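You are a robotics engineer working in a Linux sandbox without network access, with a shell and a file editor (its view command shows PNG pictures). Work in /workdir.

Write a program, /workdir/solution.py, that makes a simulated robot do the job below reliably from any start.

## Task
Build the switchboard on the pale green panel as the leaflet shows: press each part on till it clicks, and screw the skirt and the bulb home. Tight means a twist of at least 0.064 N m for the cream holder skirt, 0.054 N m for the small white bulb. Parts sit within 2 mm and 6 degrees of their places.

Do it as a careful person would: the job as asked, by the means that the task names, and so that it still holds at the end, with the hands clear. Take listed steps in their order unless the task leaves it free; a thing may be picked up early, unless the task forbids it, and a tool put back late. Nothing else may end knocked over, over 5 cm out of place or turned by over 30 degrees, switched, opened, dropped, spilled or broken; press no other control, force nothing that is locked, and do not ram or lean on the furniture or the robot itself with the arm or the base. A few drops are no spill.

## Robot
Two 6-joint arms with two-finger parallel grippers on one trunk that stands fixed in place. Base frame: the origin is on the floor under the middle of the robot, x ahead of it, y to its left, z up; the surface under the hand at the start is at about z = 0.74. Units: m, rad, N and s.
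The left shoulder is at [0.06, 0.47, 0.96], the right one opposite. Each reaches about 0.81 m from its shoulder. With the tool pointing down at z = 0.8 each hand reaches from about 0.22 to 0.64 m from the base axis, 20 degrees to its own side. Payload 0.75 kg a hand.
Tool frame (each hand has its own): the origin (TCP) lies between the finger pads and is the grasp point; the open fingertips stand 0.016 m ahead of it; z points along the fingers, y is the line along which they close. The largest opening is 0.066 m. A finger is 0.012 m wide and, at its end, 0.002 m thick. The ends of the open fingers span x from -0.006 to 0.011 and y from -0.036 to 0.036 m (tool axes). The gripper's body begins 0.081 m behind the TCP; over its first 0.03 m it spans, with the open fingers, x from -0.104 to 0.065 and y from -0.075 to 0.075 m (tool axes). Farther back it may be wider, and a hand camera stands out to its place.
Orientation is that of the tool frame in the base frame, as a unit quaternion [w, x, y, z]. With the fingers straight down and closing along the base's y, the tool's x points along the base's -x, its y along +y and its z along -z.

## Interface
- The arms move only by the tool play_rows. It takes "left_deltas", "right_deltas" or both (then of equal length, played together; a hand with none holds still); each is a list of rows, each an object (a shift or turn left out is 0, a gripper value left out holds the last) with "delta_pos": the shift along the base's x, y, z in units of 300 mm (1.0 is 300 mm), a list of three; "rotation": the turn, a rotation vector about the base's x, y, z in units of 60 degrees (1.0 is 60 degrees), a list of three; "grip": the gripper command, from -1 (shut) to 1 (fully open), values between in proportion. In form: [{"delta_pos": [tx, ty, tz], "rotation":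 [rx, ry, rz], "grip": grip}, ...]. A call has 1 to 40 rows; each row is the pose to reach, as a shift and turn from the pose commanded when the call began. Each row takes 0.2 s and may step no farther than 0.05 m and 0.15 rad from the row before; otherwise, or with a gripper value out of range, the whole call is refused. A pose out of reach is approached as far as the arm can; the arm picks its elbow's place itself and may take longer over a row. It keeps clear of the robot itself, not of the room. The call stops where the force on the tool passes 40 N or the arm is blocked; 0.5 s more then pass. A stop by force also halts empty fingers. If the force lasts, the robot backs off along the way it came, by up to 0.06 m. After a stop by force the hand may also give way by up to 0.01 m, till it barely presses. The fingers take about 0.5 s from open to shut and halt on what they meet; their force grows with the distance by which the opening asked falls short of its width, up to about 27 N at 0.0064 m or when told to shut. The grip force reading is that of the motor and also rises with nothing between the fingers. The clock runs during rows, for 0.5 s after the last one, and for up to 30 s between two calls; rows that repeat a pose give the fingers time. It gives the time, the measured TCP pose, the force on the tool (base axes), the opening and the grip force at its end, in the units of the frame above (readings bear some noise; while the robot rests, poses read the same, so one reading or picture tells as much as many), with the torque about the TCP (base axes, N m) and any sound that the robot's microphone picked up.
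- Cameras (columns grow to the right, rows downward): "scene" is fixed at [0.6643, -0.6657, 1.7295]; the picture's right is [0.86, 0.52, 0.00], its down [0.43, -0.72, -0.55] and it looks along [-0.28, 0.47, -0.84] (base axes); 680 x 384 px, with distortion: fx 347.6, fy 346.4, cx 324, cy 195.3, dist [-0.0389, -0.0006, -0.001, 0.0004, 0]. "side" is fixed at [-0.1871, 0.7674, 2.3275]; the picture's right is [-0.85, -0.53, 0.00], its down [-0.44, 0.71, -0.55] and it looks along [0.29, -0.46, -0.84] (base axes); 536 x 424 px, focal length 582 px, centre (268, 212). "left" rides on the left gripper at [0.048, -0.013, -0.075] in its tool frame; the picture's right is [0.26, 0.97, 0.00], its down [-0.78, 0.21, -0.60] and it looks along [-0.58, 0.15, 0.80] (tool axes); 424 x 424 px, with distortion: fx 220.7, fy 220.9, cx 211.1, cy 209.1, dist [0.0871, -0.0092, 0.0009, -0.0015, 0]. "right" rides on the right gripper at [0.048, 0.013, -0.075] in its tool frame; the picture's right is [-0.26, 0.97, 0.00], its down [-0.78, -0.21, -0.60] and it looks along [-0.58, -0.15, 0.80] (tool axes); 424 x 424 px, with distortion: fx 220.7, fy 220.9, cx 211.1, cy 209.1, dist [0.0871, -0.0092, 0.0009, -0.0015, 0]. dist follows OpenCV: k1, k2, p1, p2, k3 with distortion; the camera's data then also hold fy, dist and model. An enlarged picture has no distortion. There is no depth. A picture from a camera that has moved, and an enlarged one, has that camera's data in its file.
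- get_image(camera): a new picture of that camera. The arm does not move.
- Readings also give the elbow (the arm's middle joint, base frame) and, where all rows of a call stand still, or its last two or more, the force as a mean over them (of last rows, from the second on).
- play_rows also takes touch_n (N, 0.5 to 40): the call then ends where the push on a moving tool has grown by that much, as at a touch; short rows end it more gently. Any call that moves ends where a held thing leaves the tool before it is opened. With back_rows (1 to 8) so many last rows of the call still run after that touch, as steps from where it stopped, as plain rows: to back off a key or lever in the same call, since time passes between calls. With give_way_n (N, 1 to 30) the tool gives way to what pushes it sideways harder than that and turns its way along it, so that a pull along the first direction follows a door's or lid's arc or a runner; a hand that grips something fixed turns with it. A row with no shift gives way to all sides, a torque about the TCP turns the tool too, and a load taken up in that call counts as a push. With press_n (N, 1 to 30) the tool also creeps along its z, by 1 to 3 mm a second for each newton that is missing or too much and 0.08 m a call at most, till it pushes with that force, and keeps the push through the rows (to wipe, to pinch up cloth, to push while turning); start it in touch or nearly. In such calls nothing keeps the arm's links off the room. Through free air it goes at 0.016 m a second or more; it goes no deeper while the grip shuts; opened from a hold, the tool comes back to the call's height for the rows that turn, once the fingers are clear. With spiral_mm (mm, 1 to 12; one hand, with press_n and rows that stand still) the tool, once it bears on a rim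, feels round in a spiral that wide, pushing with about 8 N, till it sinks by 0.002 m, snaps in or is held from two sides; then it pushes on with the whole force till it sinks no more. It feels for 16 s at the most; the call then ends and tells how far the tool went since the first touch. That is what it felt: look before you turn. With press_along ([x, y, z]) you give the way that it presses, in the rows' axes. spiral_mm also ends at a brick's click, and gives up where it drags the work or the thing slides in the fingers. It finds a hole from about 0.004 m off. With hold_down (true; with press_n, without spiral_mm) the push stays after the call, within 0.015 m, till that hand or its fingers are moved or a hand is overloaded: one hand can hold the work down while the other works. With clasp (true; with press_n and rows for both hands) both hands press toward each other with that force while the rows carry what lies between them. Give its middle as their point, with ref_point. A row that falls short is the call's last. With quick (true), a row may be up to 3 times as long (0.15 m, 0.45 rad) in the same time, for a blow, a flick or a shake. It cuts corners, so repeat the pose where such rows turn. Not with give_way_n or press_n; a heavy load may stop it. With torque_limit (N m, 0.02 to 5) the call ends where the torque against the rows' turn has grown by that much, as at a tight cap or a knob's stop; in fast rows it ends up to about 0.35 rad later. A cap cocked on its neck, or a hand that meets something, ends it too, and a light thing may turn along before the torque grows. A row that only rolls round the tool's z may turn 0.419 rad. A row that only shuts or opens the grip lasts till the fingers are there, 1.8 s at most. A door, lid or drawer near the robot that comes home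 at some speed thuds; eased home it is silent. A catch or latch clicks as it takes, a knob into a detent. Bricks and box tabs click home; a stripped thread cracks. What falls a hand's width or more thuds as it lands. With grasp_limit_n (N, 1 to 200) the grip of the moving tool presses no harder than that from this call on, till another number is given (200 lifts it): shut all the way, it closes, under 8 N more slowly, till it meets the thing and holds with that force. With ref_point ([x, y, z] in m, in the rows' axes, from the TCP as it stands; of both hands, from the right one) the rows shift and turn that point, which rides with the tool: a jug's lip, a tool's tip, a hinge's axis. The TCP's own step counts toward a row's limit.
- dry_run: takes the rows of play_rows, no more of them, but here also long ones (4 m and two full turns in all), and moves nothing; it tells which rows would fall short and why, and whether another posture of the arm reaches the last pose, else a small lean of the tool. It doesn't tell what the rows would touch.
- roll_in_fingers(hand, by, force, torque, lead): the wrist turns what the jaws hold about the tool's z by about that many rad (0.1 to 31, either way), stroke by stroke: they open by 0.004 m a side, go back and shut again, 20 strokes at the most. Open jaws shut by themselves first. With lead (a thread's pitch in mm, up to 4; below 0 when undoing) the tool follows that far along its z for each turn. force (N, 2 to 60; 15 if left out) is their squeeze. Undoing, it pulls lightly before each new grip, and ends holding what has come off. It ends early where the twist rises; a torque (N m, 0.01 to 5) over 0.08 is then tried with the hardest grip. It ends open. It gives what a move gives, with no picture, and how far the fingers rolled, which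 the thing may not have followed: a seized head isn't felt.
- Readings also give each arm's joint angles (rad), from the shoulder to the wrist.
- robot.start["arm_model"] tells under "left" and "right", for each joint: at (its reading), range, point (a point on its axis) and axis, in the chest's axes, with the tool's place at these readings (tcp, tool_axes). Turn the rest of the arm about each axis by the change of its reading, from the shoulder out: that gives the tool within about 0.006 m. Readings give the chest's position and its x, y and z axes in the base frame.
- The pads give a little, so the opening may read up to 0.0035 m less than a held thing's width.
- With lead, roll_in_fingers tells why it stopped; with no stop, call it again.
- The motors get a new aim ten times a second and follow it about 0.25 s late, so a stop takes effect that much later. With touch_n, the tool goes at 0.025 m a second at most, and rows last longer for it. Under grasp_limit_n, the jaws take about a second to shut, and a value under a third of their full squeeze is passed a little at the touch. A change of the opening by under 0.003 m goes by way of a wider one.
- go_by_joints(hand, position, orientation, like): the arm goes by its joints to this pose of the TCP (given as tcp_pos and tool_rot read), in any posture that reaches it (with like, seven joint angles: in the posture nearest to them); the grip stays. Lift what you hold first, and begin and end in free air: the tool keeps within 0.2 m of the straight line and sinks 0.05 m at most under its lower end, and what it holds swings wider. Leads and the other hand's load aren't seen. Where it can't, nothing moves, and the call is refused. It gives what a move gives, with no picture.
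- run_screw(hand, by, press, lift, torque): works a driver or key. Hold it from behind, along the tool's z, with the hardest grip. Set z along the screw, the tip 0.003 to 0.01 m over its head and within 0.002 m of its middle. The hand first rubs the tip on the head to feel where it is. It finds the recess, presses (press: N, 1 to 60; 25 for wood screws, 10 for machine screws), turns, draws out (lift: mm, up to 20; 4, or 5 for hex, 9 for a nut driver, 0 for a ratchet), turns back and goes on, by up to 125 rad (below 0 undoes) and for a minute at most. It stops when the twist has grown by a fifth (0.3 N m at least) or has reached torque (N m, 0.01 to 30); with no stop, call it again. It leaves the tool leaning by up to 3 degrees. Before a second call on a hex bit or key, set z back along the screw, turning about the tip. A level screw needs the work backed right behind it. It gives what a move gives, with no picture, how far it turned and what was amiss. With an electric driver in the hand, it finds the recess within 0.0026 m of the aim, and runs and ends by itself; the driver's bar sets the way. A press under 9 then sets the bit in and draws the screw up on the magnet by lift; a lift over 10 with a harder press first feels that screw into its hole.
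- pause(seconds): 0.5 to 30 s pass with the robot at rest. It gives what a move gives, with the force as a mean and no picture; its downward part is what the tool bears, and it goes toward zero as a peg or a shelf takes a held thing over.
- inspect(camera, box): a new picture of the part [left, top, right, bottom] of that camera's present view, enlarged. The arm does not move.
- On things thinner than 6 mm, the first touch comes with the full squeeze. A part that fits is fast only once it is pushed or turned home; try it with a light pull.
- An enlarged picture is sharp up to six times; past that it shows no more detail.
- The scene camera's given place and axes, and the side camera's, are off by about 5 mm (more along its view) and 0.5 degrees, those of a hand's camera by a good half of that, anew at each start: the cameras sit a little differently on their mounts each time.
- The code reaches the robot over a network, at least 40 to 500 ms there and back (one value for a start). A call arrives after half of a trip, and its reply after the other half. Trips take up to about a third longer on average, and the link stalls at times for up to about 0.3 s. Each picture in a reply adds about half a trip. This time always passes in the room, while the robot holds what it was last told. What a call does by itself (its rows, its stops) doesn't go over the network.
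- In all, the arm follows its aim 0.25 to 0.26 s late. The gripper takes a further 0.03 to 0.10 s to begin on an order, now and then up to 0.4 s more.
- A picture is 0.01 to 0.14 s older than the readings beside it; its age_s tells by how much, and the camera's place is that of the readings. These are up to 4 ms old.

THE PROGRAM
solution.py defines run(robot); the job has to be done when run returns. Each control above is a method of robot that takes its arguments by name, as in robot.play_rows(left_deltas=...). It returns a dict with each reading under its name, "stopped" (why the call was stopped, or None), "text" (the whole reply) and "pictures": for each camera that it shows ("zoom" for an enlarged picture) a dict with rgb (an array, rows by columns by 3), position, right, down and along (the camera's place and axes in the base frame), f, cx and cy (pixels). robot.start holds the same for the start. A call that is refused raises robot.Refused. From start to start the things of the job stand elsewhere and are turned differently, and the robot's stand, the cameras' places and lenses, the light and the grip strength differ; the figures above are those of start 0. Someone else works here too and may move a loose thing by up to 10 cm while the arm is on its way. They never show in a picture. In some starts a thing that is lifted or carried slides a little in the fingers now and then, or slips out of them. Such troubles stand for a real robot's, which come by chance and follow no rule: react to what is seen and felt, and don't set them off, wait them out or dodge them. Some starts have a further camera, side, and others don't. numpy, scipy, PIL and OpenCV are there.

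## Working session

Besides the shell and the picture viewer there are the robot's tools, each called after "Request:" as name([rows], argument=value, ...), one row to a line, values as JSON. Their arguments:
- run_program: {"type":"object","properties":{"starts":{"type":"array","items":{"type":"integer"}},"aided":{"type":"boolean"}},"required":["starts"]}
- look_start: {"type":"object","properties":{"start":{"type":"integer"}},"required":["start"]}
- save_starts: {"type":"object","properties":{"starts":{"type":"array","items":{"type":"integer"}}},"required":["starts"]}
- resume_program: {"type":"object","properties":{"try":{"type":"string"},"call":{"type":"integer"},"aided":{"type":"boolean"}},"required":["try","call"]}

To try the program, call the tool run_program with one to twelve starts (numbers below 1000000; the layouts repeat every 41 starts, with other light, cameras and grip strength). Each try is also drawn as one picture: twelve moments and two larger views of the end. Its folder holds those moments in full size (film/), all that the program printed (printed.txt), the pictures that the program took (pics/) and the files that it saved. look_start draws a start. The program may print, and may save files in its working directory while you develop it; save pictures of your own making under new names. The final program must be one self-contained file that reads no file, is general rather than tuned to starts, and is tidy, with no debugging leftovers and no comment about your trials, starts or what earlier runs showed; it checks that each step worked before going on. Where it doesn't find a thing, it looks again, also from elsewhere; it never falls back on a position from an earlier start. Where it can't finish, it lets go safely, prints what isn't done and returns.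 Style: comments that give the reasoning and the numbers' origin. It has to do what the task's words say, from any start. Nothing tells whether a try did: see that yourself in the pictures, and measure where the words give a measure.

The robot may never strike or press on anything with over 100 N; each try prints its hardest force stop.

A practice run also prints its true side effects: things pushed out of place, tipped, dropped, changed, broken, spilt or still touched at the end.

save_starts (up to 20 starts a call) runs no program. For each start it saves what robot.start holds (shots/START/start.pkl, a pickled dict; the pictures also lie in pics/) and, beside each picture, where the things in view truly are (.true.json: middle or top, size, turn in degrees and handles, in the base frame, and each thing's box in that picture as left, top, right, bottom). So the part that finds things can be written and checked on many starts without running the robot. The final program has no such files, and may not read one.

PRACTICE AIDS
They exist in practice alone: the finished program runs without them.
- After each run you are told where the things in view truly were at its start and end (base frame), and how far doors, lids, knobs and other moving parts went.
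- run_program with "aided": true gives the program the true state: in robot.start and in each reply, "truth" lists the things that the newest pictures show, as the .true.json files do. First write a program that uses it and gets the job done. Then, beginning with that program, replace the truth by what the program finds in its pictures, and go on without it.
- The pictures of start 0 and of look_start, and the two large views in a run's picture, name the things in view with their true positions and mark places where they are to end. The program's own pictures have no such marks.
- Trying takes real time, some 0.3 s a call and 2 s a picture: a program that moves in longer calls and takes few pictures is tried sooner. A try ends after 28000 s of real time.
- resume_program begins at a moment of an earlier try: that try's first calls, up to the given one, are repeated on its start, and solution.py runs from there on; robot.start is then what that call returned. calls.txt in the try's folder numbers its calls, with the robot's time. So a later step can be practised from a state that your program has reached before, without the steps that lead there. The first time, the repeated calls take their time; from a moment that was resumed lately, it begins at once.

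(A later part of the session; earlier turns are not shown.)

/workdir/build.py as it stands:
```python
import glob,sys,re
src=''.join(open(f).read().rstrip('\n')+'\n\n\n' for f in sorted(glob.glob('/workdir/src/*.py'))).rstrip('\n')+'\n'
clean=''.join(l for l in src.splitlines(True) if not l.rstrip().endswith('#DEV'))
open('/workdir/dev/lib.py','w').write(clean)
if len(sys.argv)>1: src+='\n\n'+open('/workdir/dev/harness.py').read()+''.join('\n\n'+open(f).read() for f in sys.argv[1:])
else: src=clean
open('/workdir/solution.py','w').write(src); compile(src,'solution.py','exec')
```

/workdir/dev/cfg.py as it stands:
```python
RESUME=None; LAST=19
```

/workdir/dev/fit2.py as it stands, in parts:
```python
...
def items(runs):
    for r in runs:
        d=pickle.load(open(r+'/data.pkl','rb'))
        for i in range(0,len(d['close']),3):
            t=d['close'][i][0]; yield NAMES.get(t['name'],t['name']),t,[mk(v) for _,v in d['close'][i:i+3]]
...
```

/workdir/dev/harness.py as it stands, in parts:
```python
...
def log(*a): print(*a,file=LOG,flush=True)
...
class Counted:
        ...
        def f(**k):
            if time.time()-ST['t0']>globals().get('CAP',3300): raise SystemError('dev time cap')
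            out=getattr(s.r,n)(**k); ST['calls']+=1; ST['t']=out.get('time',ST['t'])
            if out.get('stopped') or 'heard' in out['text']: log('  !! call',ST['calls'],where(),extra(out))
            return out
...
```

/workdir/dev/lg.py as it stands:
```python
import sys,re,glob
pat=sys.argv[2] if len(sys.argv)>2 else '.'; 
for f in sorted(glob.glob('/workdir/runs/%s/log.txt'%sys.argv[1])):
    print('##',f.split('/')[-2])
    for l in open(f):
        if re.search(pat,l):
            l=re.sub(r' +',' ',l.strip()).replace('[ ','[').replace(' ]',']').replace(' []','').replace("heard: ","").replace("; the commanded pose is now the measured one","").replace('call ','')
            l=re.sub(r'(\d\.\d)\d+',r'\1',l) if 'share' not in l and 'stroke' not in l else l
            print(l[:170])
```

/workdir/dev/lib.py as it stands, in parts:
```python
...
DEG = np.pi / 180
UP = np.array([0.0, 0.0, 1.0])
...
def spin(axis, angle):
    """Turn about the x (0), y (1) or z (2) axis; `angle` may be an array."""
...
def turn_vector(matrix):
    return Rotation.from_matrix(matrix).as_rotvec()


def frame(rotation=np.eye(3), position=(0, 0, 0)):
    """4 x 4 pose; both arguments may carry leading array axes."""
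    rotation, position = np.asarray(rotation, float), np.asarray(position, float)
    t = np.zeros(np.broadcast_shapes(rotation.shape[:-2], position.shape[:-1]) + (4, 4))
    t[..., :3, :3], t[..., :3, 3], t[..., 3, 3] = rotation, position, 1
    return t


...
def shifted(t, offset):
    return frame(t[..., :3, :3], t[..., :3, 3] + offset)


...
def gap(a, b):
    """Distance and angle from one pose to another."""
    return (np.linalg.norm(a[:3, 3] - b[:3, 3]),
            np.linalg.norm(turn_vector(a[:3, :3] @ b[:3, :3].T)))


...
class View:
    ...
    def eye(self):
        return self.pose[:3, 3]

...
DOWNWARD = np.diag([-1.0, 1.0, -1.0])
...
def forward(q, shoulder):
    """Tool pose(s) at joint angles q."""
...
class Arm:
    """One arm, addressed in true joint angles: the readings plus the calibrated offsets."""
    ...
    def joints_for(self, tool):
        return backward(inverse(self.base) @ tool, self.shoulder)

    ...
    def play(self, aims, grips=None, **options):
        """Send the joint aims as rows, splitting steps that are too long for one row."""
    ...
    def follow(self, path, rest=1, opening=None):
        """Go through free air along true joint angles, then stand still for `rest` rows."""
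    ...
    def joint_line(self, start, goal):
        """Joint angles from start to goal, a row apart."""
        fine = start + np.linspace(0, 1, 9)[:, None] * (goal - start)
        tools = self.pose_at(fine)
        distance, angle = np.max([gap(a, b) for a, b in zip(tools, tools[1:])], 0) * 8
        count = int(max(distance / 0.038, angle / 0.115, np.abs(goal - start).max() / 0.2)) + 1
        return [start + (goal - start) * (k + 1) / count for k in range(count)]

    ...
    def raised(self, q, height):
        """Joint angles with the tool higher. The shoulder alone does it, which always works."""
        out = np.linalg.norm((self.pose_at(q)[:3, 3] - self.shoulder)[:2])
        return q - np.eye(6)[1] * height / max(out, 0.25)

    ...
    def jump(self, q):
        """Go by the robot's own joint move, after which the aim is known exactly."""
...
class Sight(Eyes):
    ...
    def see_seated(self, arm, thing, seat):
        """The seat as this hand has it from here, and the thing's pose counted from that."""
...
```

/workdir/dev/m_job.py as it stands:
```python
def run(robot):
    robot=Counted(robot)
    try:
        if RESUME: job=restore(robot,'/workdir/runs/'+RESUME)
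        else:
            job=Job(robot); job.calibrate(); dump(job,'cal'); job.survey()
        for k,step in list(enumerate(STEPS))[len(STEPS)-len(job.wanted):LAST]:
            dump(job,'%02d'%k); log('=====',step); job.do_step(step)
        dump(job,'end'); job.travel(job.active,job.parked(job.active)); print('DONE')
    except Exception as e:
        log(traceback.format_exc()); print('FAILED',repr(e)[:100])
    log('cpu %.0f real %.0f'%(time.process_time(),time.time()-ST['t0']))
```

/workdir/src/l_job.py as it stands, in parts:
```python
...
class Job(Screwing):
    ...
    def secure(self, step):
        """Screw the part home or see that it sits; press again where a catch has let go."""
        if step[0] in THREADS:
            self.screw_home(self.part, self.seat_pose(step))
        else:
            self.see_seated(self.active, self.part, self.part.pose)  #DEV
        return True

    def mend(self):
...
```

```bash
cd /workdir && cat > dev/fine1.py <<'EOF'
import pickle,numpy as np,sys
sys.path.insert(0,'/workdir/dev'); from lib import *
np.set_printoptions(precision=2,suppress=True,linewidth=220)
D=[d for s in (6,12) for d in pickle.load(open('/workdir/runs/018_start%d/fine.pkl'%s,'rb'))]
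def sim(a,q0,sag,w):
    q=[q0]
    for x in a[1:]: q.append(np.clip(q[-1],x+sag-w,x+sag+w))
    return np.array(q)
R=[]
for name,r,lean,rec in D:
    A=np.array([x[0] for x in rec])/DEG; Q=np.array([x[1] for x in rec])/DEG; J=np.array([x[4] for x in rec])/DEG
    J=np.delete(J,2,1)*([-1,1,1,-1,1,-1] if name=='left' else 1)
    P=[];res=[]
    for j in range(6):
        best=min((np.std(Q[:,j]-sim(A[:,j],Q[0,j],0,w)),w) for w in np.arange(0,1.6,.02))
        w=best[1]; b=min((np.sqrt(np.mean((Q[:,j]-sim(A[:,j],Q[0,j],s,w))**2)),s,w) for w in np.arange(0,1.6,.04) for s in np.arange(-1,2,.04))
        P.append(b); res.append(Q[:,j]-sim(A[:,j],Q[0,j],*b[1:]))
    res=np.array(res).T; R.append(res)
    print(name,r,lean,' | '.join('%.2f s%5.2f w%.2f'%b for b in P),'raw',np.std(J-Q,0))
R=np.vstack(R); print(np.corrcoef(R.T)); print('lag1',[np.corrcoef(R[1:,j],R[:-1,j])[0,1].round(2) for j in range(6)])
print('dt',np.diff([x[2] for x in D[0][3]])[:10])
EOF
python3 dev/fine1.py
```

```text
Traceback (most recent call last):
  File "/workdir/dev/fine1.py", line 2, in <module>
    sys.path.insert(0,'/workdir/dev'); from lib import *
                                       ^^^^^^^^^^^^^^^^^
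  File "/workdir/dev/lib.py", line 2059
    return True
    ^^^^^^
IndentationError: expected an indented block after 'else' statement on line 2058
```

```bash
cd /workdir && python3 - <<'EOF'
import re
p='src/l_job.py'; s=open(p).read()
s=s.replace("""        else:
            self.see_seated(self.active, self.part, self.part.pose)  #DEV
""","""        else:  #DEV
            self.see_seated(self.active, self.part, self.part.pose)  #DEV
""")
open(p,'w').write(s)
EOF
python3 build.py dev/cfg.py dev/m_job.py && python3 dev/fine1.py
```

```text
right 0.45 0 0.09 s 0.04 w0.16 | 0.15 s 1.32 w1.12 | 0.15 s 0.36 w0.28 | 0.12 s 0.00 w0.12 | 0.18 s 0.00 w0.16 | 0.16 s 0.00 w0.08 raw [0.05 0.05 0.05 0.06 0.08 0.06]
right 0.56 0 0.06 s 0.00 w0.16 | 0.11 s 1.64 w1.16 | 0.25 s 0.56 w0.16 | 0.13 s 0.00 w0.08 | 0.19 s-0.04 w0.16 | 0.16 s 0.04 w0.08 raw [0.04 0.05 0.1  0.06 0.07 0.05]
right 0.62 25 0.07 s 0.04 w0.12 | 0.06 s 1.80 w1.28 | 0.21 s 0.44 w0.24 | 0.16 s-0.04 w0.12 | 0.21 s 0.04 w0.16 | 0.18 s 0.08 w0.08 raw [0.04 0.05 0.08 0.06 0.07 0.07]
right 0.68 38 0.06 s 0.04 w0.16 | 0.10 s 1.68 w1.40 | 0.20 s 0.52 w0.16 | 0.26 s 0.04 w0.12 | 0.18 s 0.00 w0.12 | 0.26 s 0.04 w0.00 raw [0.04 0.05 0.08 0.1  0.1  0.11]
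left 0.45 0 0.08 s-0.04 w0.12 | 0.10 s 1.32 w1.04 | 0.17 s 0.40 w0.36 | 0.15 s 0.04 w0.12 | 0.15 s-0.04 w0.16 | 0.16 s 0.00 w0.08 raw [0.04 0.05 0.07 0.06 0.07 0.07]
left 0.56 0 0.07 s 0.04 w0.12 | 0.15 s 1.48 w1.28 | 0.28 s 0.52 w0.32 | 0.09 s 0.00 w0.12 | 0.26 s-0.08 w0.12 | 0.14 s 0.00 w0.16 raw [0.05 0.06 0.12 0.05 0.1  0.05]
left 0.62 25 0.05 s 0.04 w0.12 | 0.09 s 1.68 w1.20 | 0.17 s 0.40 w0.24 | 0.16 s-0.08 w0.04 | 0.22 s-0.04 w0.16 | 0.16 s 0.04 w0.12 raw [0.04 0.05 0.08 0.07 0.09 0.06]
left 0.68 38 0.06 s 0.00 w0.12 | 0.09 s 1.76 w1.24 | 0.26 s 0.40 w0.20 | 0.25 s 0.16 w0.08 | 0.28 s 0.08 w0.28 | 0.24 s-0.24 w0.08 raw [0.04 0.06 0.09 0.1  0.08 0.11]
right 0.45 0 0.08 s 0.00 w0.12 | 0.11 s 1.36 w1.08 | 0.17 s 0.36 w0.20 | 0.15 s-0.04 w0.08 | 0.16 s 0.00 w0.20 | 0.18 s 0.00 w0.16 raw [0.04 0.04 0.06 0.06 0.06 0.07]
right 0.56 0 0.09 s 0.04 w0.16 | 0.17 s 1.60 w1.32 | 0.32 s 0.48 w0.08 | 0.13 s-0.08 w0.12 | 0.23 s 0.04 w0.16 | 0.15 s 0.04 w0.12 raw [0.03 0.06 0.11 0.06 0.09 0.07]
right 0.62 25 0.12 s 0.00 w0.12 | 0.16 s 1.56 w1.16 | 0.25 s 0.48 w0.16 | 0.17 s-0.12 w0.04 | 0.22 s 0.16 w0.20 | 0.19 s 0.08 w0.12 raw [0.03 0.05 0.09 0.08 0.08 0.09]
right 0.68 38 0.06 s-0.04 w0.12 | 0.17 s 1.44 w1.16 | 0.30 s 0.72 w0.24 | 0.25 s-0.04 w0.08 | 0.24 s 0.04 w0.20 | 0.26 s 0.00 w0.04 raw [0.04 0.04 0.08 0.1  0.09 0.12]
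left 0.45 0 0.08 s-0.04 w0.12 | 0.11 s 1.36 w1.12 | 0.19 s 0.36 w0.32 | 0.14 s 0.04 w0.08 | 0.16 s 0.04 w0.12 | 0.20 s 0.00 w0.12 raw [0.04 0.05 0.08 0.06 0.08 0.07]
left 0.56 0 0.06 s-0.04 w0.12 | 0.19 s 1.80 w1.20 | 0.38 s 0.32 w0.36 | 0.13 s 0.00 w0.12 | 0.26 s 0.00 w0.04 | 0.15 s 0.00 w0.12 raw [0.04 0.05 0.1  0.06 0.08 0.05]
left 0.62 25 0.06 s-0.04 w0.12 | 0.13 s 1.76 w1.28 | 0.31 s 0.16 w0.24 | 0.16 s 0.08 w0.04 | 0.26 s 0.16 w0.04 | 0.19 s-0.04 w0.08 raw [0.03 0.05 0.09 0.09 0.1  0.11]
left 0.68 38 0.09 s-0.12 w0.12 | 0.16 s 1.80 w1.44 | 0.32 s 0.28 w0.24 | 0.30 s 0.20 w0.04 | 0.21 s 0.24 w0.28 | 0.29 s-0.24 w0.00 raw [0.04 0.04 0.09 0.13 0.1  0.13]
[[ 1.   -0.01 -0.03 -0.52  0.    0.49]
 [-0.01  1.   -0.43  0.    0.32 -0.01]
 [-0.03 -0.43  1.    0.02 -0.54 -0.05]
 [-0.52  0.    0.02  1.   -0.02 -0.62]
 [ 0.    0.32 -0.54 -0.02  1.    0.05]
 [ 0.49 -0.01 -0.05 -0.62  0.05  1.  ]]
lag1 [np.float64(0.39), np.float64(0.6), np.float64(0.43), np.float64(0.12), np.float64(0.2), np.float64(0.17)]
dt [1.2 1.1 1.2 1.2 1.1 1.2 1.2 1.1 1.2 1.2]
```

```bash
cd /workdir && cat > dev/fine2.py <<'EOF'
import pickle,numpy as np,sys
sys.path.insert(0,'/workdir/dev'); from lib import *
np.set_printoptions(precision=2,suppress=True,linewidth=220)
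D=[d for s in (6,12) for d in pickle.load(open('/workdir/runs/018_start%d/fine.pkl'%s,'rb'))]
def sim(a,q0,sag,w):
    q=[q0]
    for x in a[1:]: q.append(np.clip(q[-1],x+sag-w,x+sag+w))
    return np.array(q)
def jac(q):
    here,moved=forward(q,np.zeros(3)),forward(q+1e-6*np.eye(6),np.zeros(3))
    return np.hstack([moved[:, :3, 3] - here[:3, 3], turn_vector(moved[:, :3, :3] @ here[:3, :3].T)]).T / 1e-6
for name,r,lean,rec in D:
    A=np.array([x[0] for x in rec])/DEG; Q=np.array([x[1] for x in rec])/DEG
    res=[];still=[]
    for j in range(6):
        b=min((np.sqrt(np.mean((Q[:,j]-sim(A[:,j],Q[0,j],s,w))**2)),s,w) for w in np.arange(0,1.6,.04) for s in np.arange(-1,2,.04))
        res.append(Q[:,j]-sim(A[:,j],Q[0,j],*b[1:]))
    res=np.array(res).T*DEG; q=Q[0]*DEG; q[0]=0; J=jac(q); c=res@J.T
    st=np.diff(Q,axis=0)[6::7]*DEG@J.T
    print(name,r,lean,'res rad,tan,z mm',c[:,:3].std(0)*1e3,'deg',c[:,3:].std(0)/DEG,' still',np.sqrt((st[:,:3]**2).mean(0))*1e3,np.sqrt((st[:,3:]**2).mean(0))/DEG)
EOF
python3 dev/fine2.py
```

```text
right 0.45 0 res rad,tan,z mm [0.85 0.6  1.28] deg [0.11 0.25 0.14]  still [0.32 0.1  0.17] [0.04 0.1  0.07]
right 0.56 0 res rad,tan,z mm [0.74 0.58 1.15] deg [0.13 0.17 0.17]  still [0.27 0.13 0.61] [0.07 0.09 0.05]
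right 0.62 25 res rad,tan,z mm [0.79 0.65 1.29] deg [0.12 0.2  0.14]  still [0.23 0.1  0.54] [0.06 0.07 0.03]
right 0.68 38 res rad,tan,z mm [0.83 0.57 1.79] deg [0.15 0.25 0.14]  still [0.16 0.13 0.35] [0.05 0.05 0.03]
left 0.45 0 res rad,tan,z mm [0.95 0.49 0.93] deg [0.13 0.2  0.15]  still [0.37 0.41 0.46] [0.05 0.07 0.09]
left 0.56 0 res rad,tan,z mm [0.92 0.49 1.65] deg [0.09 0.23 0.13]  still [0.14 0.12 0.27] [0.03 0.08 0.  ]
left 0.62 25 res rad,tan,z mm [0.7  0.45 1.25] deg [0.12 0.2  0.1 ]  still [0.52 0.12 0.86] [0.06 0.13 0.05]
left 0.68 38 res rad,tan,z mm [1.01 0.45 1.72] deg [0.16 0.31 0.13]  still [0.27 0.16 0.25] [0.03 0.05 0.01]
right 0.45 0 res rad,tan,z mm [1.1  0.57 0.96] deg [0.13 0.24 0.16]  still [0.41 0.12 0.2 ] [0.05 0.06 0.04]
right 0.56 0 res rad,tan,z mm [1.05 0.76 1.74] deg [0.13 0.27 0.13]  still [0.21 0.11 0.53] [0.04 0.07 0.  ]
right 0.62 25 res rad,tan,z mm [0.9  0.99 1.6 ] deg [0.11 0.24 0.1 ]  still [0.23 0.16 0.31] [0.05 0.06 0.01]
right 0.68 38 res rad,tan,z mm [0.95 0.71 1.53] deg [0.17 0.24 0.14]  still [0.3  0.22 0.39] [0.07 0.11 0.05]
left 0.45 0 res rad,tan,z mm [0.85 0.53 0.9 ] deg [0.12 0.17 0.15]  still [0.51 0.17 0.4 ] [0.04 0.1  0.  ]
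left 0.56 0 res rad,tan,z mm [1.16 0.65 1.69] deg [0.13 0.28 0.13]  still [0.12 0.13 0.36] [0.17 0.11 0.03]
left 0.62 25 res rad,tan,z mm [1.16 0.57 1.87] deg [0.13 0.27 0.14]  still [0.21 0.15 0.41] [0.06 0.12 0.03]
left 0.68 38 res rad,tan,z mm [1.22 0.75 2.2 ] deg [0.18 0.32 0.15]  still [0.15 0.15 0.5 ] [0.02 0.07 0.07]
```

```bash
cd /workdir && cat > dev/fine3.py <<'EOF'
import pickle,numpy as np,sys
sys.path.insert(0,'/workdir/dev'); from lib import *
np.set_printoptions(precision=2,suppress=True,linewidth=220)
D=[d for s in (6,12) for d in pickle.load(open('/workdir/runs/018_start%d/fine.pkl'%s,'rb'))]
rows=[]
for name,r,lean,rec in D:
    A=np.array([x[0] for x in rec]); Q=np.array([x[1] for x in rec])
    for k in range(1,len(A)):
        d,an=gap(forward(A[k],np.zeros(3)),forward(A[k-1],np.zeros(3)))
        rows.append((d*1e3,an/DEG,*((A[k]-A[k-1])/DEG),*((Q[k]-Q[k-1])/DEG),*((Q[k]-A[k])/DEG),lean,*((Q[k-1]-A[k-1])/DEG)))
R=np.array(rows); dA=R[:,2:8]; dQ=R[:,8:14]; L=R[:,14:20]
for lo,hi in ((-1,.01),(.01,2),(2,4),(4,7),(7,12),(12,20),(20,50)):
    m=(R[:,0]>lo)&(R[:,0]<=hi)
    print(lo,hi,m.sum(),'rms move of uncommanded joints',[ '%.2f(%d)'%(np.sqrt(np.mean(dQ[m&(dA[:,j]==0),j]**2)),(m&(dA[:,j]==0)).sum()) for j in range(6)])
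# linear regression of uncommanded-joint motion on other joints' commands
for j in range(6):
    m=(dA[:,j]==0)&(R[:,0]>0); X=np.c_[dA[m],R[m,21+j],np.ones(m.sum())]; c,*_=np.linalg.lstsq(X,dQ[m,j],rcond=None); print(j,c,'rms %.2f -> %.2f'%(np.std(dQ[m,j]),np.std(dQ[m,j]-X@c)))
for j in range(6):
    for s in (1,-1):
        m=(dA[:,j]*s>0)&(dQ[:,j]*s>.15); print(j,s,m.sum(),'lag pct',np.percentile(L[m,j],[2,16,50,84,98]))
EOF
python3 dev/fine3.py
```

```text
-1 0.01 98 rms move of uncommanded joints ['0.03(98)', '0.06(98)', '0.11(98)', '0.10(98)', '0.10(98)', '0.09(97)']
0.01 2 33 rms move of uncommanded joints ['0.06(28)', '0.10(30)', '0.11(25)', '0.12(15)', '0.20(13)', '0.22(14)']
2 4 86 rms move of uncommanded joints ['0.05(37)', '0.12(46)', '0.24(43)', '0.23(27)', '0.20(35)', '0.19(24)']
4 7 129 rms move of uncommanded joints ['0.06(39)', '0.10(63)', '0.17(56)', '0.19(47)', '0.23(40)', '0.22(48)']
7 12 127 rms move of uncommanded joints ['0.07(22)', '0.09(58)', '0.12(27)', '0.23(55)', '0.27(47)', '0.27(44)']
12 20 88 rms move of uncommanded joints ['0.07(21)', '0.13(13)', '0.16(22)', '0.31(28)', '0.26(26)', '0.19(27)']
20 50 111 rms move of uncommanded joints ['0.06(32)', 'nan(0)', '0.35(41)', '0.29(36)', '0.28(41)', '0.27(34)']
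0 [ 0.   -0.01  0.01  0.01 -0.    0.   -0.25 -0.01] rms 0.06 -> 0.05
1 [-0.01  0.   -0.01 -0.01 -0.01  0.02 -0.05  0.08] rms 0.10 -> 0.08
2 [-0.08  0.02  0.    0.03  0.04  0.01 -0.41  0.16] rms 0.22 -> 0.16
3 [-0.01 -0.01 -0.01 -0.   -0.01  0.02 -0.68  0.02] rms 0.24 -> 0.19
4 [ 0.03 -0.04 -0.05 -0.01  0.    0.   -0.54  0.02] rms 0.25 -> 0.18
5 [-0.02  0.    0.02  0.03  0.02  0.   -0.55 -0.01] rms 0.24 -> 0.19
0 1 154 lag pct [-0.3  -0.22 -0.16 -0.08 -0.  ]
0 -1 147 lag pct [-0.06  0.03  0.13  0.21  0.32]
1 1 84 lag pct [-0.03  0.14  0.31  0.57  0.79]
1 -1 51 lag pct [2.27 2.42 2.66 3.07 3.17]
2 1 141 lag pct [-0.46 -0.16  0.17  0.49  0.82]
2 -1 124 lag pct [0.14 0.47 0.69 0.97 1.34]
3 1 144 lag pct [-0.43 -0.27 -0.11  0.06  0.42]
3 -1 142 lag pct [-0.27 -0.05  0.11  0.29  0.56]
4 1 129 lag pct [-0.52 -0.31 -0.09  0.14  0.33]
4 -1 124 lag pct [-0.25 -0.04  0.15  0.39  0.7 ]
5 1 126 lag pct [-0.55 -0.28 -0.06  0.11  0.38]
5 -1 131 lag pct [-0.41 -0.13  0.07  0.23  0.42]
numpy/_core/fromnumeric.py:3860: RuntimeWarning: Mean of empty slice.
  return _methods._mean(a, axis=axis, dtype=dtype,
numpy/_core/_methods.py:144: RuntimeWarning: invalid value encountered in scalar divide
  ret = ret.dtype.type(ret / rcount)
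```

```bash
cd /workdir; python3 dev/lg.py '017_start3' '!!|=====|balance|up[0-9]|back|gripped| in |relaxed|seated' | head -120
```

```text
## 017_start3
===== ('holder', 'holder', 0, 4)
plan right total 0.0 take 0.0 pinch [0. 0. 22.5] lean in part 0 0.0 w 31
in [-0.3 0.9 4.0] [0.0 0.0 0.1] [4.5 2.7 8.3] 30.1
relaxed [-0.1 0.5 2.1] [0.1 0.6 -0.2] [11. 6.3 2.1] 30.2
012_seated share 0.79 [-3.1 -1.36 3.62] [-3.08 5.06 0.06]
balance 1
014_seated share 0.74 [-3.37 -1.8 3.36] [-3.24 5.16 0.11]
!! 147 mend>come_down>settle ['snap']
!! 148 mend>open_to ['pop']
gripped 1
back [0.1 0.1 0.] [0. 0. 0.] [4.6 2.9 0.1] 30.0
!! 153 mend>ramp ['snap']
balance after test 0
===== ('regulator', 'regulator', 0, 4)
plan right total 1.5 take 0.1 pinch [0. 0. 20.] lean in part 23 1.0 w 46
in [-0.0 0.4 2.5] [-0.0 0.3 -0.0] [0.8 1.3 4.7] 44.9
!! 180 press_on>ramp ['snap']
relaxed [-0.1 -0.0 0.6] [-0.0 0.1 -0.2] [8.8 7.7 0.1] 44.9
025_seated share 0.66 [-0.3 0.94 0.08] [0.03 -0.17 0.1]
balance 0
===== ('knob', 'regulator', 24, 10)
plan right total 0.6 take 0.0 pinch [0. 0. 12.] lean in part 0 0.0 w 24
!! 208 press_on>move ['snap']
in [-0.9 -1.5 2.2] [-0.0 0.2 -0.0] [-2.1 -1.9 7.2] 23.2 ['snap']
relaxed [-1.0 -1.6 2.1] [0.0 0.3 0.0] [-3.3 -2.1 -3.4] 23.2
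036_seated share 0.67 [-0.61 -0.39 0.74] [-1.17 1. 0.01]
balance 0
038_seated share 0.64 [-0.32 0.74 1.45] [1.4 1.36 0.]
gripped 0
!! 235 mend ['pop']
back [-0.1 -0.1 -0.1] [0.3 0.3 -0.3] [-2.4 -3.8 3.8] 22.7
up1 [-0.1 -0.0 2.0] [-0.1 -0.0 0.1] [9.5 9.7 -6.8] 22.7
back [-0.3 -0.3 0.0] [0.2 -0.3 0.1] [-2.8 -3. 5.3] 22.7
up2 [-0.4 -0.7 0.6] [-0.0 -0.1 0.1] [-7.2 -8. 2.5] 22.7
back [-0.3 -0.6 0.6] [-0.0 -0.1 0.1] [-7.2 -9.3 2.9] 22.7
up3 [-0.5 -0.9 2.7] [-0.3 0.1 0.2] [3.4 3.5 -9.5] 22.7
back [-0.2 -0.7 0.7] [0.0 -0.1 0.2] [-3.9 -3.8 4.3] 22.7
up5 [-0.6 0.3 7.0] [0.0 0.0 0.2] [2.5 3.2 -8.1] 22.7
back [-0.0 0.0 1.1] [-0.1 -0.0 0.4] [1.4 1.2 4.7] 22.7
up8 [-0.2 -0.5 7.8] [-0.0 -0.3 0.2] [1.5 1.6 -8.7] 22.7
back [0.7 0.2 1.4] [0.1 -0.3 0.2] [-2.4 -0.5 4.7] 22.7
balance after test 1
===== ('outlet base', 'outlet base', 0, 4)
plan right total 2.3 take 0.3 pinch [0. 0. 11.] lean in part 0 0.0 w 44
in [0.5 0.3 1.9] [0.0 -0.2 -0.2] [-2.9 -1.7 5.1] 42.9
!! 296 press_on>ramp ['snap']
relaxed [-0.0 -0.0 0.0] [0.0 0. -0.1] [2.5 3.2 -0.8] 42.9
051_seated share 0.66 [-0.58 0.41 0.89] [0.37 0.17 -0.35]
balance 0
===== ('cover', 'outlet base', 13, 7)
plan right total 4.0 take 3.5 pinch [0. 0. 8.5] lean in part 8 1.0 w 44
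!! 320 press_on>move ['snap, pop']
in [0.0 0.0 1.4] [0.1 0.1 -0.2] [1.9 1.3 7.5] 43.0 ['snap, pop']
relaxed [0.1 0.0 1.4] [0.1 0.1 -0.2] [0.9 0.9 3.] 43.0
062_seated share 0.73 [-0.25 0.45 0.47] [0.31 -0.17 0.03]
balance 1
064_seated share 0.71 [0.04 -0.37 1.31] [-0.07 0.28 0.01]
!! 333 mend>open_to ['snap']
gripped 0
balance after test 0
===== ('lamp body', 'lamp body', 0, 4)
plan left total 9.8 take 1.0 pinch [0. 0. 14.5] lean in part 30 -1.0 w 18
plan right total 0.7 take 0.0 pinch [0. 0. 14.5] lean in part 0 0.0 w 18
in [-0.2 0.7 2.0] [0.0 -0.0 -0.1] [3.5 2.5 5.2] 16.4
!! 409 press_on>ramp ['snap']
relaxed [-0.6 0.1 -0.0] [-0.0 0.0 -0.0] [-3.9 -3.6 -1.7] 16.4
084_seated share 0.73 [-0.44 0.25 0.03] [-0.01 0.26 0.01]
balance 0
===== ('lens', 'lamp body', 17, 8)
plan right total 0.5 take 0.0 pinch [0. 0. 11.] lean in part 0 0.0 w 18
in [-1.0 -0.6 3.8] [-0.0 -0.1 0.2] [1.7 1.9 5.8] 17.1
!! 442 press_on>ramp ['pop']
!! 445 press_on>ramp ['snap']
relaxed [-0.7 -0.5 -2.1] [0.2 -0.1 -0.1] [17.5 13.4 -0.7] 17.1
095_seated share 0.82 [-0.25 -0.36 -2.42] [-0.34 0.1 0.]
balance 1
097_seated share 0.75 [-0.39 0.08 -1.14] [0.64 0.37 0.01]
!! 456 mend>open_to ['snap']
gripped 0
balance after test 0
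===== ('brown base', 'brown base', 0, 4)
plan left total 9.1 take 0.0 pinch [0. 0. 11.7] lean in part 0 0.0 w 27
plan right total 1.7 take 0.0 pinch [0. 0. 17.] lean in part 0 0.0 w 54
in [2.2 -0.9 5.8] [0.0 -0.3 0.1] [-8. -7.9 3.9] 52.8
!! 531 press_on>ramp ['snap']
relaxed [0.9 -2.0 0.3] [-0.1 -0.2 -0.1] [13.9 13.4 1.1] 52.8
113_seated share 0.72 [-0.15 -0.12 0.3] [0.71 -0.04 -0.36]
balance 0
===== ('brown carrier', 'brown base', 8, 11)
plan left total 7.5 take 0.0 pinch [0. 0. 15.5] lean in part 0 0.0 w 23
plan right total 0.5 take 0.0 pinch [0. 0. 22.] lean in part 0 0.0 w 23
in [1.2 0.1 6.9] [0.2 -0.3 -0.1] [-15.3 -14.4 6.2] 21.6
!! 585 press_on>ramp ['snap']
relaxed [0.2 0.1 0.9] [0.1 -0.2 -0.1] [11. 10. 0.8] 21.6
129_seated share 0.78 [-0.07 0.42 1.48] [-0.04 -0.56 -0.08]
balance 0
131_seated share 0.71 [-0.01 0.26 2.12] [-0.81 -0.83 -0.02]
gripped 0
balance after test 0
```

```bash
cd /workdir && for s in 6 12 16; do python3 dev/lg.py "017_start$s" '!!|=====|balance|up[0-9]|gripped| in |relaxed|tips' | grep -v plan | head -75 | cut -c1-120; done
```

```text
## 017_start6
===== ('holder', 'holder', 0, 4)
in [0.1 1.7 3.7] [0.3 -0.4 0.1] [2.7 3.7 5.4] 30.6
!! 125 press_on>ramp ['snap']
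relaxed [-1.3 0.2 0.0] [0.5 0.0 -0.1] [-4.3 -3. -1.1] 30.6
balance 0
gripped 0
balance after test 0
===== ('regulator', 'regulator', 0, 4)
in [-0.6 -0.4 3.3] [0.0 0.4 0.0] [-4.9 -4.1 7.2] 45.3
!! 195 press_on>ramp ['snap']
relaxed [-1.3 -0.6 1.7] [0.2 0.2 0.2] [-10.4 -12.6 -2.5] 45.5
balance 0
===== ('knob', 'regulator', 24, 10)
in [-1.7 -1.1 2.6] [0.3 0.6 -0.0] [-11.9 -14.8 7.8] 23.6
!! 229 press_on>ramp ['snap, pop']
relaxed [-1.8 -0.6 1.5] [-0.0 0.5 0.2] [-11.5 -14. -1.2] 23.2
balance 1
===== ('outlet base', 'outlet base', 0, 4)
in [-0.8 -0.5 2.5] [-0.0 0.3 0.0] [-12.4 -12.6 4.7] 43.3
!! 284 press_on>ramp ['snap']
relaxed [-0.3 0.0 0.5] [-0.1 -0.0 0.1] [11.6 14. 0.3] 43.5
balance 0
===== ('cover', 'outlet base', 13, 7)
in [0.0 0.5 3.6] [0.0 0.0 -0.2] [2.3 2.7 6.2] 43.5
!! 313 press_on>ramp ['snap, pop']
relaxed [-0.9 -1.2 -0.6] [0.2 -0.1 -0.2] [-5.3 -6.6 -1.] 43.5
balance 1
===== ('lamp body', 'lamp body', 0, 4)
in [1.7 -0.4 4.6] [0.1 0.5 0.1] [5.5 -4.9 5.1] 16.8
relaxed [-5.6 2.2 -2.7] [1.1 -1.6 0.9] [5.8 -6.7 0.1] 16.9
balance 1
===== ('lens', 'lamp body', 17, 8)
in [-0.9 -0.5 2.2] [-0.0 -0.0 -0.2] [1.9 -3.6 5.6] 17.5
!! 388 press_on>ramp ['snap']
relaxed [-1.6 -0.1 0.2] [0.1 -0.2 0.0] [1.5 -1. 0.2] 17.5
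balance 0
===== ('brown base', 'brown base', 0, 4)
in [-0.6 -0.4 2.3] [-0. 0.0 -0.1] [-8.6 6.2 5.2] 53.3
!! 422 press_on>ramp ['snap']
relaxed [-0.9 0.2 -0.1] [0.6 -0.2 -0.3] [-13.8 11.3 -1.] 53.7
balance 0
===== ('brown carrier', 'brown base', 8, 11)
in [-0.3 -0.2 6.9] [-0.1 0.0 -0.1] [-12.8 13.2 8.7] 22.5
!! 465 press_on>ramp ['stopped in row 1 (left hand): the force on the tool passed its limit at 40 N (the readings are fr
relaxed [-7.6 -0.6 -4.4] [2.0 -3.4 1.3] [-4.5 5.5 -0.6] 22.4
balance 1
## 017_start12
===== ('holder', 'holder', 0, 4)
in [0.7 1.4 4.9] [0.0 -0.3 0.0] [2.8 3.1 5.1] 29.6
tips [0.3 0.6 7.0] [0.2 -0.1 0.0] [-1.4 -2.6 9.4] 43.0
!! 132 press_on>ramp ['snap']
relaxed [0.2 0.9 6.3] [0.3 -0.1 0.] [-0.1 -0.1 -0.8] 42.9
balance 0
gripped 0
balance after test 0
===== ('regulator', 'regulator', 0, 4)
in [1.3 0.8 4.1] [0.1 0.1 -0.2] [2.8 3.2 5.] 45.2
tips [0.0 0.2 2.3] [0.0 0.1 -0.2] [3. 4.1 5.4] 21.3
!! 201 press_on>ramp ['snap']
relaxed [-0.5 -0.7 1.1] [-0.2 -0.1 -0.2] [5.7 6.6 -1.] 21.3
balance 0
===== ('knob', 'regulator', 24, 10)
in [0.8 2.6 10.2] [-0.2 -0.8 0.0] [-13.4 -14.7 9.] 23.1
TROUBLE the knob is not to be seen in its seat press_on>see_seated
File "solution.py", line 2214, in run
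dump(job,'%02d'%k); log('=====',STEPS[k]); job.do_step(STEPS[k])
File "solution.py", line 2099, in do_step
File "solution.py", line 2033, in persist
## 017_start16
===== ('holder', 'holder', 0, 4)
!! 121 press_on ['snap']
in [0.7 -0.3 -0.0] [-0.2 -0.2 -0.1] [-4.3 -3.7 12.2] 29.8 ['snap']
relaxed [0.7 -0.2 -0.0] [-0.1 -0.2 -0.2] [-7.3 -6.6 2.] 29.8
balance 0
gripped 0
balance after test 0
===== ('regulator', 'regulator', 0, 4)
!! 179 press_on ['snap']
in [0.8 0.3 0.9] [0.0 0.1 -0.1] [2. 2. 14.2] 45.1 ['snap']
relaxed [0.7 0.4 0.9] [0.0 0.1 -0.1] [-2.9 -2.4 -0.6] 45.1
balance 0
===== ('knob', 'regulator', 24, 10)
!! 203 press_on ['snap, pop']
in [-0.7 0.5 -1.3] [-0.2 0.1 -0.] [-0.4 -2.8 10.4] 23.8 ['snap, pop']
relaxed [-1.2 0.4 -0.9] [-0.4 0.3 -0.] [-12.5 -10.5 0.7] 23.7
balance 1
===== ('outlet base', 'outlet base', 0, 4)
!! 229 press_on ['snap']
in [1.4 -0.8 1.0] [-0.1 0.3 -0.1] [-4. -5. 15.8] 42.8 ['snap']
relaxed [1.4 -0.8 1.1] [-0.1 0.3 -0.1] [-7. -7.5 -1.6] 42.8
balance 0
===== ('cover', 'outlet base', 13, 7)
!! 255 press_on ['snap, pop']
in [2.7 0.0 0.1] [-0.2 0.4 -0.2] [-4.7 -7.1 13.] 43.6 ['snap, pop']
relaxed [2.8 0.0 0.1] [-0.2 0.4 -0.2] [-2.8 -3.9 1.2] 43.6
balance 1
===== ('lamp body', 'lamp body', 0, 4)
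!! 282 press_on ['snap']
in [1.2 -0.7 -0.2] [-0.0 -0.3 0.1] [-17.6 20.8 11.7] 16.8 ['snap']
relaxed [1.2 -0.8 -0.2] [-0.1 -0.2 0.2] [-6.2 7.5 3.4] 16.8
balance 0
===== ('lens', 'lamp body', 17, 8)
in [0.1 -1.4 -1.8] [-0.0 0.1 -0.0] [-15.2 17.6 6.9] 16.8
!! 309 press_on>ramp ['snap']
relaxed [0.0 -1.2 -2.5] [-0.4 -0.0 0.0] [-0.7 0.6 -2.6] 16.8
balance 0
===== ('brown base', 'brown base', 0, 4)
in [0.9 -1.6 1.3] [-0.6 -0.3 -0.1] [-17.2 16.2 12.3] 52.8
!! 337 press_on>ramp ['snap']
relaxed [0.3 -1.1 0.4] [-0.2 -0.4 -0.2] [-8.6 6.5 0.2] 52.8
balance 0
===== ('brown carrier', 'brown base', 8, 11)
in [1.3 -1.3 6.9] [-0.4 -0.4 -0.4] [-16.4 17. 16.5] 42.9
!! 367 press_on>ramp ['snap']
relaxed [0.8 -1.3 0.4] [-0.0 -0.8 -0.6] [6.7 -4.2 2.6] 42.9
balance 0
```

```bash
cd /workdir && cat > dev/m_fine2.py <<'EOF'
def run(robot):
    robot=Counted(robot); S=os.getcwd().split('start')[-1]; a=Arm(robot,'right'); D=[]
    r,lean={'3':(.5,0),'6':(.58,0),'12':(.66,33)}[S]
    a.jump(a.joints_for(frame(spin(2,0.3*a.side)@DOWNWARD,(0.3,0.55*a.side,1.0))))
    az=.9; R=spin(2,az)@spin(1,-lean*DEG)@DOWNWARD; p=a.shoulder+r*np.array([np.cos(az),np.sin(az),0]); p[2]=.86; G=frame(R,p)
    q=a.joints_for(G); a.follow(a.joint_line(a.q,a.raised(q,.04)))
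    lo=q-np.array([0,.4,.45,0,0,0])*DEG; hi=a.joints_for(shifted(G,.012*UP))-np.array([0,.4,.45,0,0,0])*DEG; top=hi-np.array([0,2.8,0,0,0,0])*DEG
    V={'2x6':([.5,1,1],{}),'6x2':(list(np.arange(1,7)/6)+[1],{}),'24x.5':(list(np.arange(1,25)/24)+[1],{}),'geo':(list(1-.5**np.arange(1,9))+[1,1],{}),'touch':([.5,1,1],dict(touch_n=39)),'rest5':([.5,1,1,1,1,1,1],{})}
    for name,(sh,opt) in V.items():
        E=[]
        for k in range(9):
            a.play([top,top,hi,hi]); st=a.play([hi+(lo-hi)*s for s in sh],**opt)
            if st: log('stopped',st); a.jump(hi); continue
            E.append(np.r_[spin(2,-az)@(a.pose-G)[:3,3]*1e3,(a.read-a.aim)/DEG])
        E=np.array(E); log(name,'mean',E.mean(0),'std',E.std(0,ddof=1))
    a.follow([a.raised(a.q,.05)])
EOF
python3 build.py dev/m_fine2.py
```

```text
(no output)
```

Request:
run_program(starts=[3,6,12])

```text
start 3: the program ran to its end; ended at 219 s after 111 calls; force stops 0; side effects: none; picture: runs/019_start3/film.png
truly, at the start (base frame, m): black circuit breaker middle [0.511, 0.171, 0.77], turned -57.0 degrees; white fuse base middle [0.377, 0.355, 0.749], turned -21.0 degrees; white fuse carrier middle [0.492, 0.277, 0.762], turned 60.0 degrees; brown fuse base middle [0.435, 0.242, 0.758], turned -178.0 degrees; brown fuse carrier middle [0.483, 0.361, 0.753], turned -82.0 degrees; cream light switch middle [0.3, -0.181, 0.757], turned -93.0 degrees; cream light switch middle [0.356, 0.177, 0.761], turned 113.0 degrees; cream light switch middle [0.623, 0.034, 0.757], turned -107.0 degrees; rubber cable bush middle [0.515, 0.062, 0.757], turned 116.0 degrees; rubber cable bush middle [0.518, -0.276, 0.757], turned -12.0 degrees; pilot lamp body middle [0.651, 0.161, 0.752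], turned 104.0 degrees; red lamp lens middle [0.287, 0.009, 0.748], turned 125.0 degrees; grey fan regulator middle [0.617, -0.341, 0.763], turned -21.0 degrees; black regulator knob middle [0.457, -0.384, 0.757], turned 118.0 degrees; outlet contact base middle [0.341, -0.481, 0.759], turned 89.0 degrees; white outlet cover middle [0.307, -0.232, 0.753], turned 89.0 degrees
truly, at the end (base frame, m): black circuit breaker middle [0.511, 0.171, 0.77], turned -57.0 degrees; white fuse base middle [0.377, 0.355, 0.749], turned -21.0 degrees; white fuse carrier middle [0.492, 0.277, 0.762], turned 60.0 degrees; brown fuse base middle [0.435, 0.242, 0.758], turned -178.0 degrees; brown fuse carrier middle [0.483, 0.361, 0.753], turned -82.0 degrees; cream light switch middle [0.3, -0.181, 0.757], turned -93.0 degrees; cream light switch middle [0.356, 0.177, 0.761], turned 113.0 degrees; cream light switch middle [0.623, 0.034, 0.757], turned -107.0 degrees; rubber cable bush middle [0.515, 0.062, 0.757], turned 116.0 degrees; rubber cable bush middle [0.518, -0.276, 0.757], turned -12.0 degrees; pilot lamp body middle [0.651, 0.161, 0.752], turned 104.0 degrees; red lamp lens middle [0.287, 0.009, 0.748], turned 125.0 degrees; grey fan regulator middle [0.617, -0.341, 0.763], turned -21.0 degrees; black regulator knob middle [0.457, -0.384, 0.757], turned 118.0 degrees; outlet contact base middle [0.341, -0.481, 0.759], turned 89.0 degrees; white outlet cover middle [0.307, -0.232, 0.753], turned 89.0 degrees

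start 6: the program ran to its end; ended at 237 s after 111 calls; force stops 0; side effects: none; picture: runs/019_start6/film.png
truly, at the start (base frame, m): black circuit breaker middle [0.615, 0.344, 0.768], turned -24.0 degrees; white fuse base middle [0.509, 0.358, 0.758], turned -168.0 degrees; white fuse carrier middle [0.616, 0.188, 0.753], turned -174.0 degrees; brown fuse base middle [0.511, 0.487, 0.749], turned 128.0 degrees; brown fuse carrier middle [0.416, 0.524, 0.753], turned -24.0 degrees; cream light switch middle [0.624, 0.069, 0.752], turned -170.0 degrees; cream light switch middle [0.383, 0.273, 0.761], turned -54.0 degrees; cream light switch middle [0.3, 0.25, 0.757], turned -62.0 degrees; rubber cable bush middle [0.491, 0.18, 0.757], turned -45.0 degrees; rubber cable bush middle [0.323, -0.097, 0.757], turned 157.0 degrees; pilot lamp body middle [0.319, 0.387, 0.761], turned 129.0 degrees; red lamp lens middle [0.279, 0.426, 0.748], turned 75.0 degrees; grey fan regulator middle [0.366, -0.421, 0.761], turned -104.0 degrees; black regulator knob middle [0.277, 0.015, 0.748], turned 21.0 degrees; outlet contact base middle [0.304, -0.278, 0.756], turned 0.0 degrees; white outlet cover middle [0.41, -0.162, 0.755], turned 30.0 degrees
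truly, at the end (base frame, m): black circuit breaker middle [0.615, 0.344, 0.768], turned -24.0 degrees; white fuse base middle [0.509, 0.358, 0.758], turned -168.0 degrees; white fuse carrier middle [0.616, 0.188, 0.753], turned -174.0 degrees; brown fuse base middle [0.511, 0.487, 0.749], turned 128.0 degrees; brown fuse carrier middle [0.416, 0.524, 0.753], turned -24.0 degrees; cream light switch middle [0.624, 0.069, 0.752], turned -170.0 degrees; cream light switch middle [0.383, 0.273, 0.761], turned -54.0 degrees; cream light switch middle [0.3, 0.25, 0.757], turned -62.0 degrees; rubber cable bush middle [0.491, 0.18, 0.757], turned -45.0 degrees; rubber cable bush middle [0.323, -0.097, 0.757], turned 157.0 degrees; pilot lamp body middle [0.319, 0.387, 0.761], turned 129.0 degrees; red lamp lens middle [0.279, 0.426, 0.748], turned 75.0 degrees; grey fan regulator middle [0.366, -0.421, 0.761], turned -104.0 degrees; black regulator knob middle [0.277, 0.015, 0.748], turned 21.0 degrees; outlet contact base middle [0.304, -0.278, 0.756], turned 0.0 degrees; white outlet cover middle [0.41, -0.162, 0.755], turned 30.0 degrees

start 12: the program ran to its end; ended at 250 s after 111 calls; force stops 0; side effects: none; picture: runs/019_start12/film.png
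truly, at the start (base frame, m): black circuit breaker middle [0.359, 0.265, 0.77], turned -49.0 degrees; white fuse base middle [0.425, 0.444, 0.749], turned 120.0 degrees; white fuse carrier middle [0.287, 0.177, 0.753], turned -177.0 degrees; brown fuse base middle [0.337, 0.46, 0.749], turned -169.0 degrees; brown fuse carrier middle [0.541, 0.176, 0.762], turned -61.0 degrees; cream light switch middle [0.69, 0.303, 0.752], turned -172.0 degrees; cream light switch middle [0.621, 0.266, 0.757], turned -123.0 degrees; cream light switch middle [0.344, 0.329, 0.761], turned 83.0 degrees; rubber cable bush middle [0.283, 0.111, 0.748], turned 159.0 degrees; rubber cable bush middle [0.476, 0.202, 0.757], turned 40.0 degrees; pilot lamp body middle [0.632, 0.443, 0.752], turned 107.0 degrees; red lamp lens middle [0.562, 0.394, 0.757], turned -178.0 degrees; grey fan regulator middle [0.389, -0.286, 0.766], turned -87.0 degrees; black regulator knob middle [0.33, -0.291, 0.757], turned -70.0 degrees; outlet contact base middle [0.438, -0.509, 0.75], turned 82.0 degrees; white outlet cover middle [0.403, -0.437, 0.755], turned -2.0 degrees
truly, at the end (base frame, m): black circuit breaker middle [0.359, 0.265, 0.77], turned -49.0 degrees; white fuse base middle [0.425, 0.444, 0.749], turned 120.0 degrees; white fuse carrier middle [0.287, 0.177, 0.753], turned -177.0 degrees; brown fuse base middle [0.337, 0.46, 0.749], turned -169.0 degrees; brown fuse carrier middle [0.541, 0.176, 0.762], turned -61.0 degrees; cream light switch middle [0.69, 0.303, 0.752], turned -172.0 degrees; cream light switch middle [0.621, 0.266, 0.757], turned -123.0 degrees; cream light switch middle [0.344, 0.329, 0.761], turned 83.0 degrees; rubber cable bush middle [0.283, 0.111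, 0.748], turned 159.0 degrees; rubber cable bush middle [0.476, 0.202, 0.757], turned 40.0 degrees; pilot lamp body middle [0.632, 0.443, 0.752], turned 107.0 degrees; red lamp lens middle [0.562, 0.394, 0.757], turned -178.0 degrees; grey fan regulator middle [0.389, -0.286, 0.766], turned -87.0 degrees; black regulator knob middle [0.33, -0.291, 0.757], turned -70.0 degrees; outlet contact base middle [0.438, -0.509, 0.75], turned 82.0 degrees; white outlet cover middle [0.403, -0.437, 0.755], turned -2.0 degrees
```

```bash
cd /workdir && cat runs/019_*/log.txt
```

```text
2x6 mean [ 0.43 -1.41  1.53 -0.14  0.38  0.2   0.09  0.25 -0.26] std [0.61 0.47 1.31 0.05 0.11 0.25 0.15 0.23 0.23]
6x2 mean [ 0.81 -0.14  2.04  0.    0.41  0.05 -0.08  0.32  0.08] std [0.61 0.62 1.17 0.07 0.1  0.27 0.32 0.22 0.32]
24x.5 mean [ 0.17 -0.1   1.1  -0.01  0.41  0.19  0.01  0.33 -0.08] std [0.53 0.48 0.95 0.03 0.08 0.17 0.18 0.13 0.15]
geo mean [ 0.61 -0.06  1.18  0.01  0.52 -0.05 -0.06  0.47 -0.12] std [0.54 0.39 1.17 0.04 0.11 0.3  0.13 0.25 0.16]
touch mean [ 0.6  -0.88  2.09 -0.07  0.35  0.16 -0.02  0.27 -0.09] std [0.91 0.41 1.17 0.03 0.18 0.45 0.13 0.33 0.21]
rest5 mean [-0.06 -0.25  1.14  0.    0.32  0.38 -0.12  0.18  0.12] std [0.46 0.32 1.   0.03 0.2  0.37 0.22 0.35 0.3 ]
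2x6 mean [ 1.87 -0.42  3.28 -0.03  0.23  0.09 -0.06  0.11  0.01] std [0.57 0.67 0.69 0.1  0.18 0.24 0.1  0.21 0.1 ]
6x2 mean [ 1.89 -0.09  2.72  0.03  0.32  0.03 -0.11  0.15  0.21] std [0.7  0.29 0.49 0.04 0.09 0.15 0.06 0.19 0.06]
24x.5 mean [ 1.78 -0.31  3.02 -0.02  0.19  0.2  -0.04 -0.02  0.14] std [0.32 0.38 0.45 0.06 0.1  0.14 0.11 0.16 0.11]
geo mean [ 1.55 -0.58  2.59 -0.05  0.3   0.09 -0.03  0.16 -0.05] std [0.47 0.41 0.89 0.06 0.09 0.16 0.06 0.15 0.18]
touch mean [ 2.17 -0.06  3.29  0.02  0.25  0.04 -0.06  0.09  0.15] std [0.43 0.29 0.35 0.03 0.15 0.26 0.13 0.24 0.16]
rest5 mean [ 1.73 -0.03  3.08  0.    0.19  0.2  -0.01  0.    0.1 ] std [0.47 0.29 0.36 0.04 0.09 0.21 0.1  0.19 0.15]
2x6 mean [ 0.54  0.22  0.49  0.02  0.42  0.31  0.01 -0.02  0.15] std [0.69 0.2  1.36 0.02 0.19 0.42 0.02 0.27 0.02]
6x2 mean [ 0.59 -0.14  1.11 -0.01  0.35  0.34 -0.   -0.02  0.19] std [0.37 0.11 0.94 0.02 0.13 0.35 0.04 0.25 0.05]
24x.5 mean [ 0.46 -0.31  0.27 -0.03  0.57  0.06  0.01  0.21  0.15] std [0.41 0.11 1.42 0.02 0.19 0.36 0.04 0.29 0.05]
geo mean [ 0.18 -0.25  0.1  -0.05  0.55  0.15  0.07  0.21  0.04] std [0.54 0.21 1.87 0.02 0.13 0.34 0.03 0.24 0.04]
touch mean [ 0.71 -0.23  1.6  -0.06  0.41  0.12  0.1   0.15  0.06] std [0.34 0.11 1.11 0.02 0.19 0.39 0.04 0.31 0.02]
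rest5 mean [ 0.66 -0.29  0.79 -0.07  0.6  -0.08  0.11  0.3   0.05] std [0.49 0.11 1.82 0.02 0.24 0.41 0.04 0.29 0.02]
```

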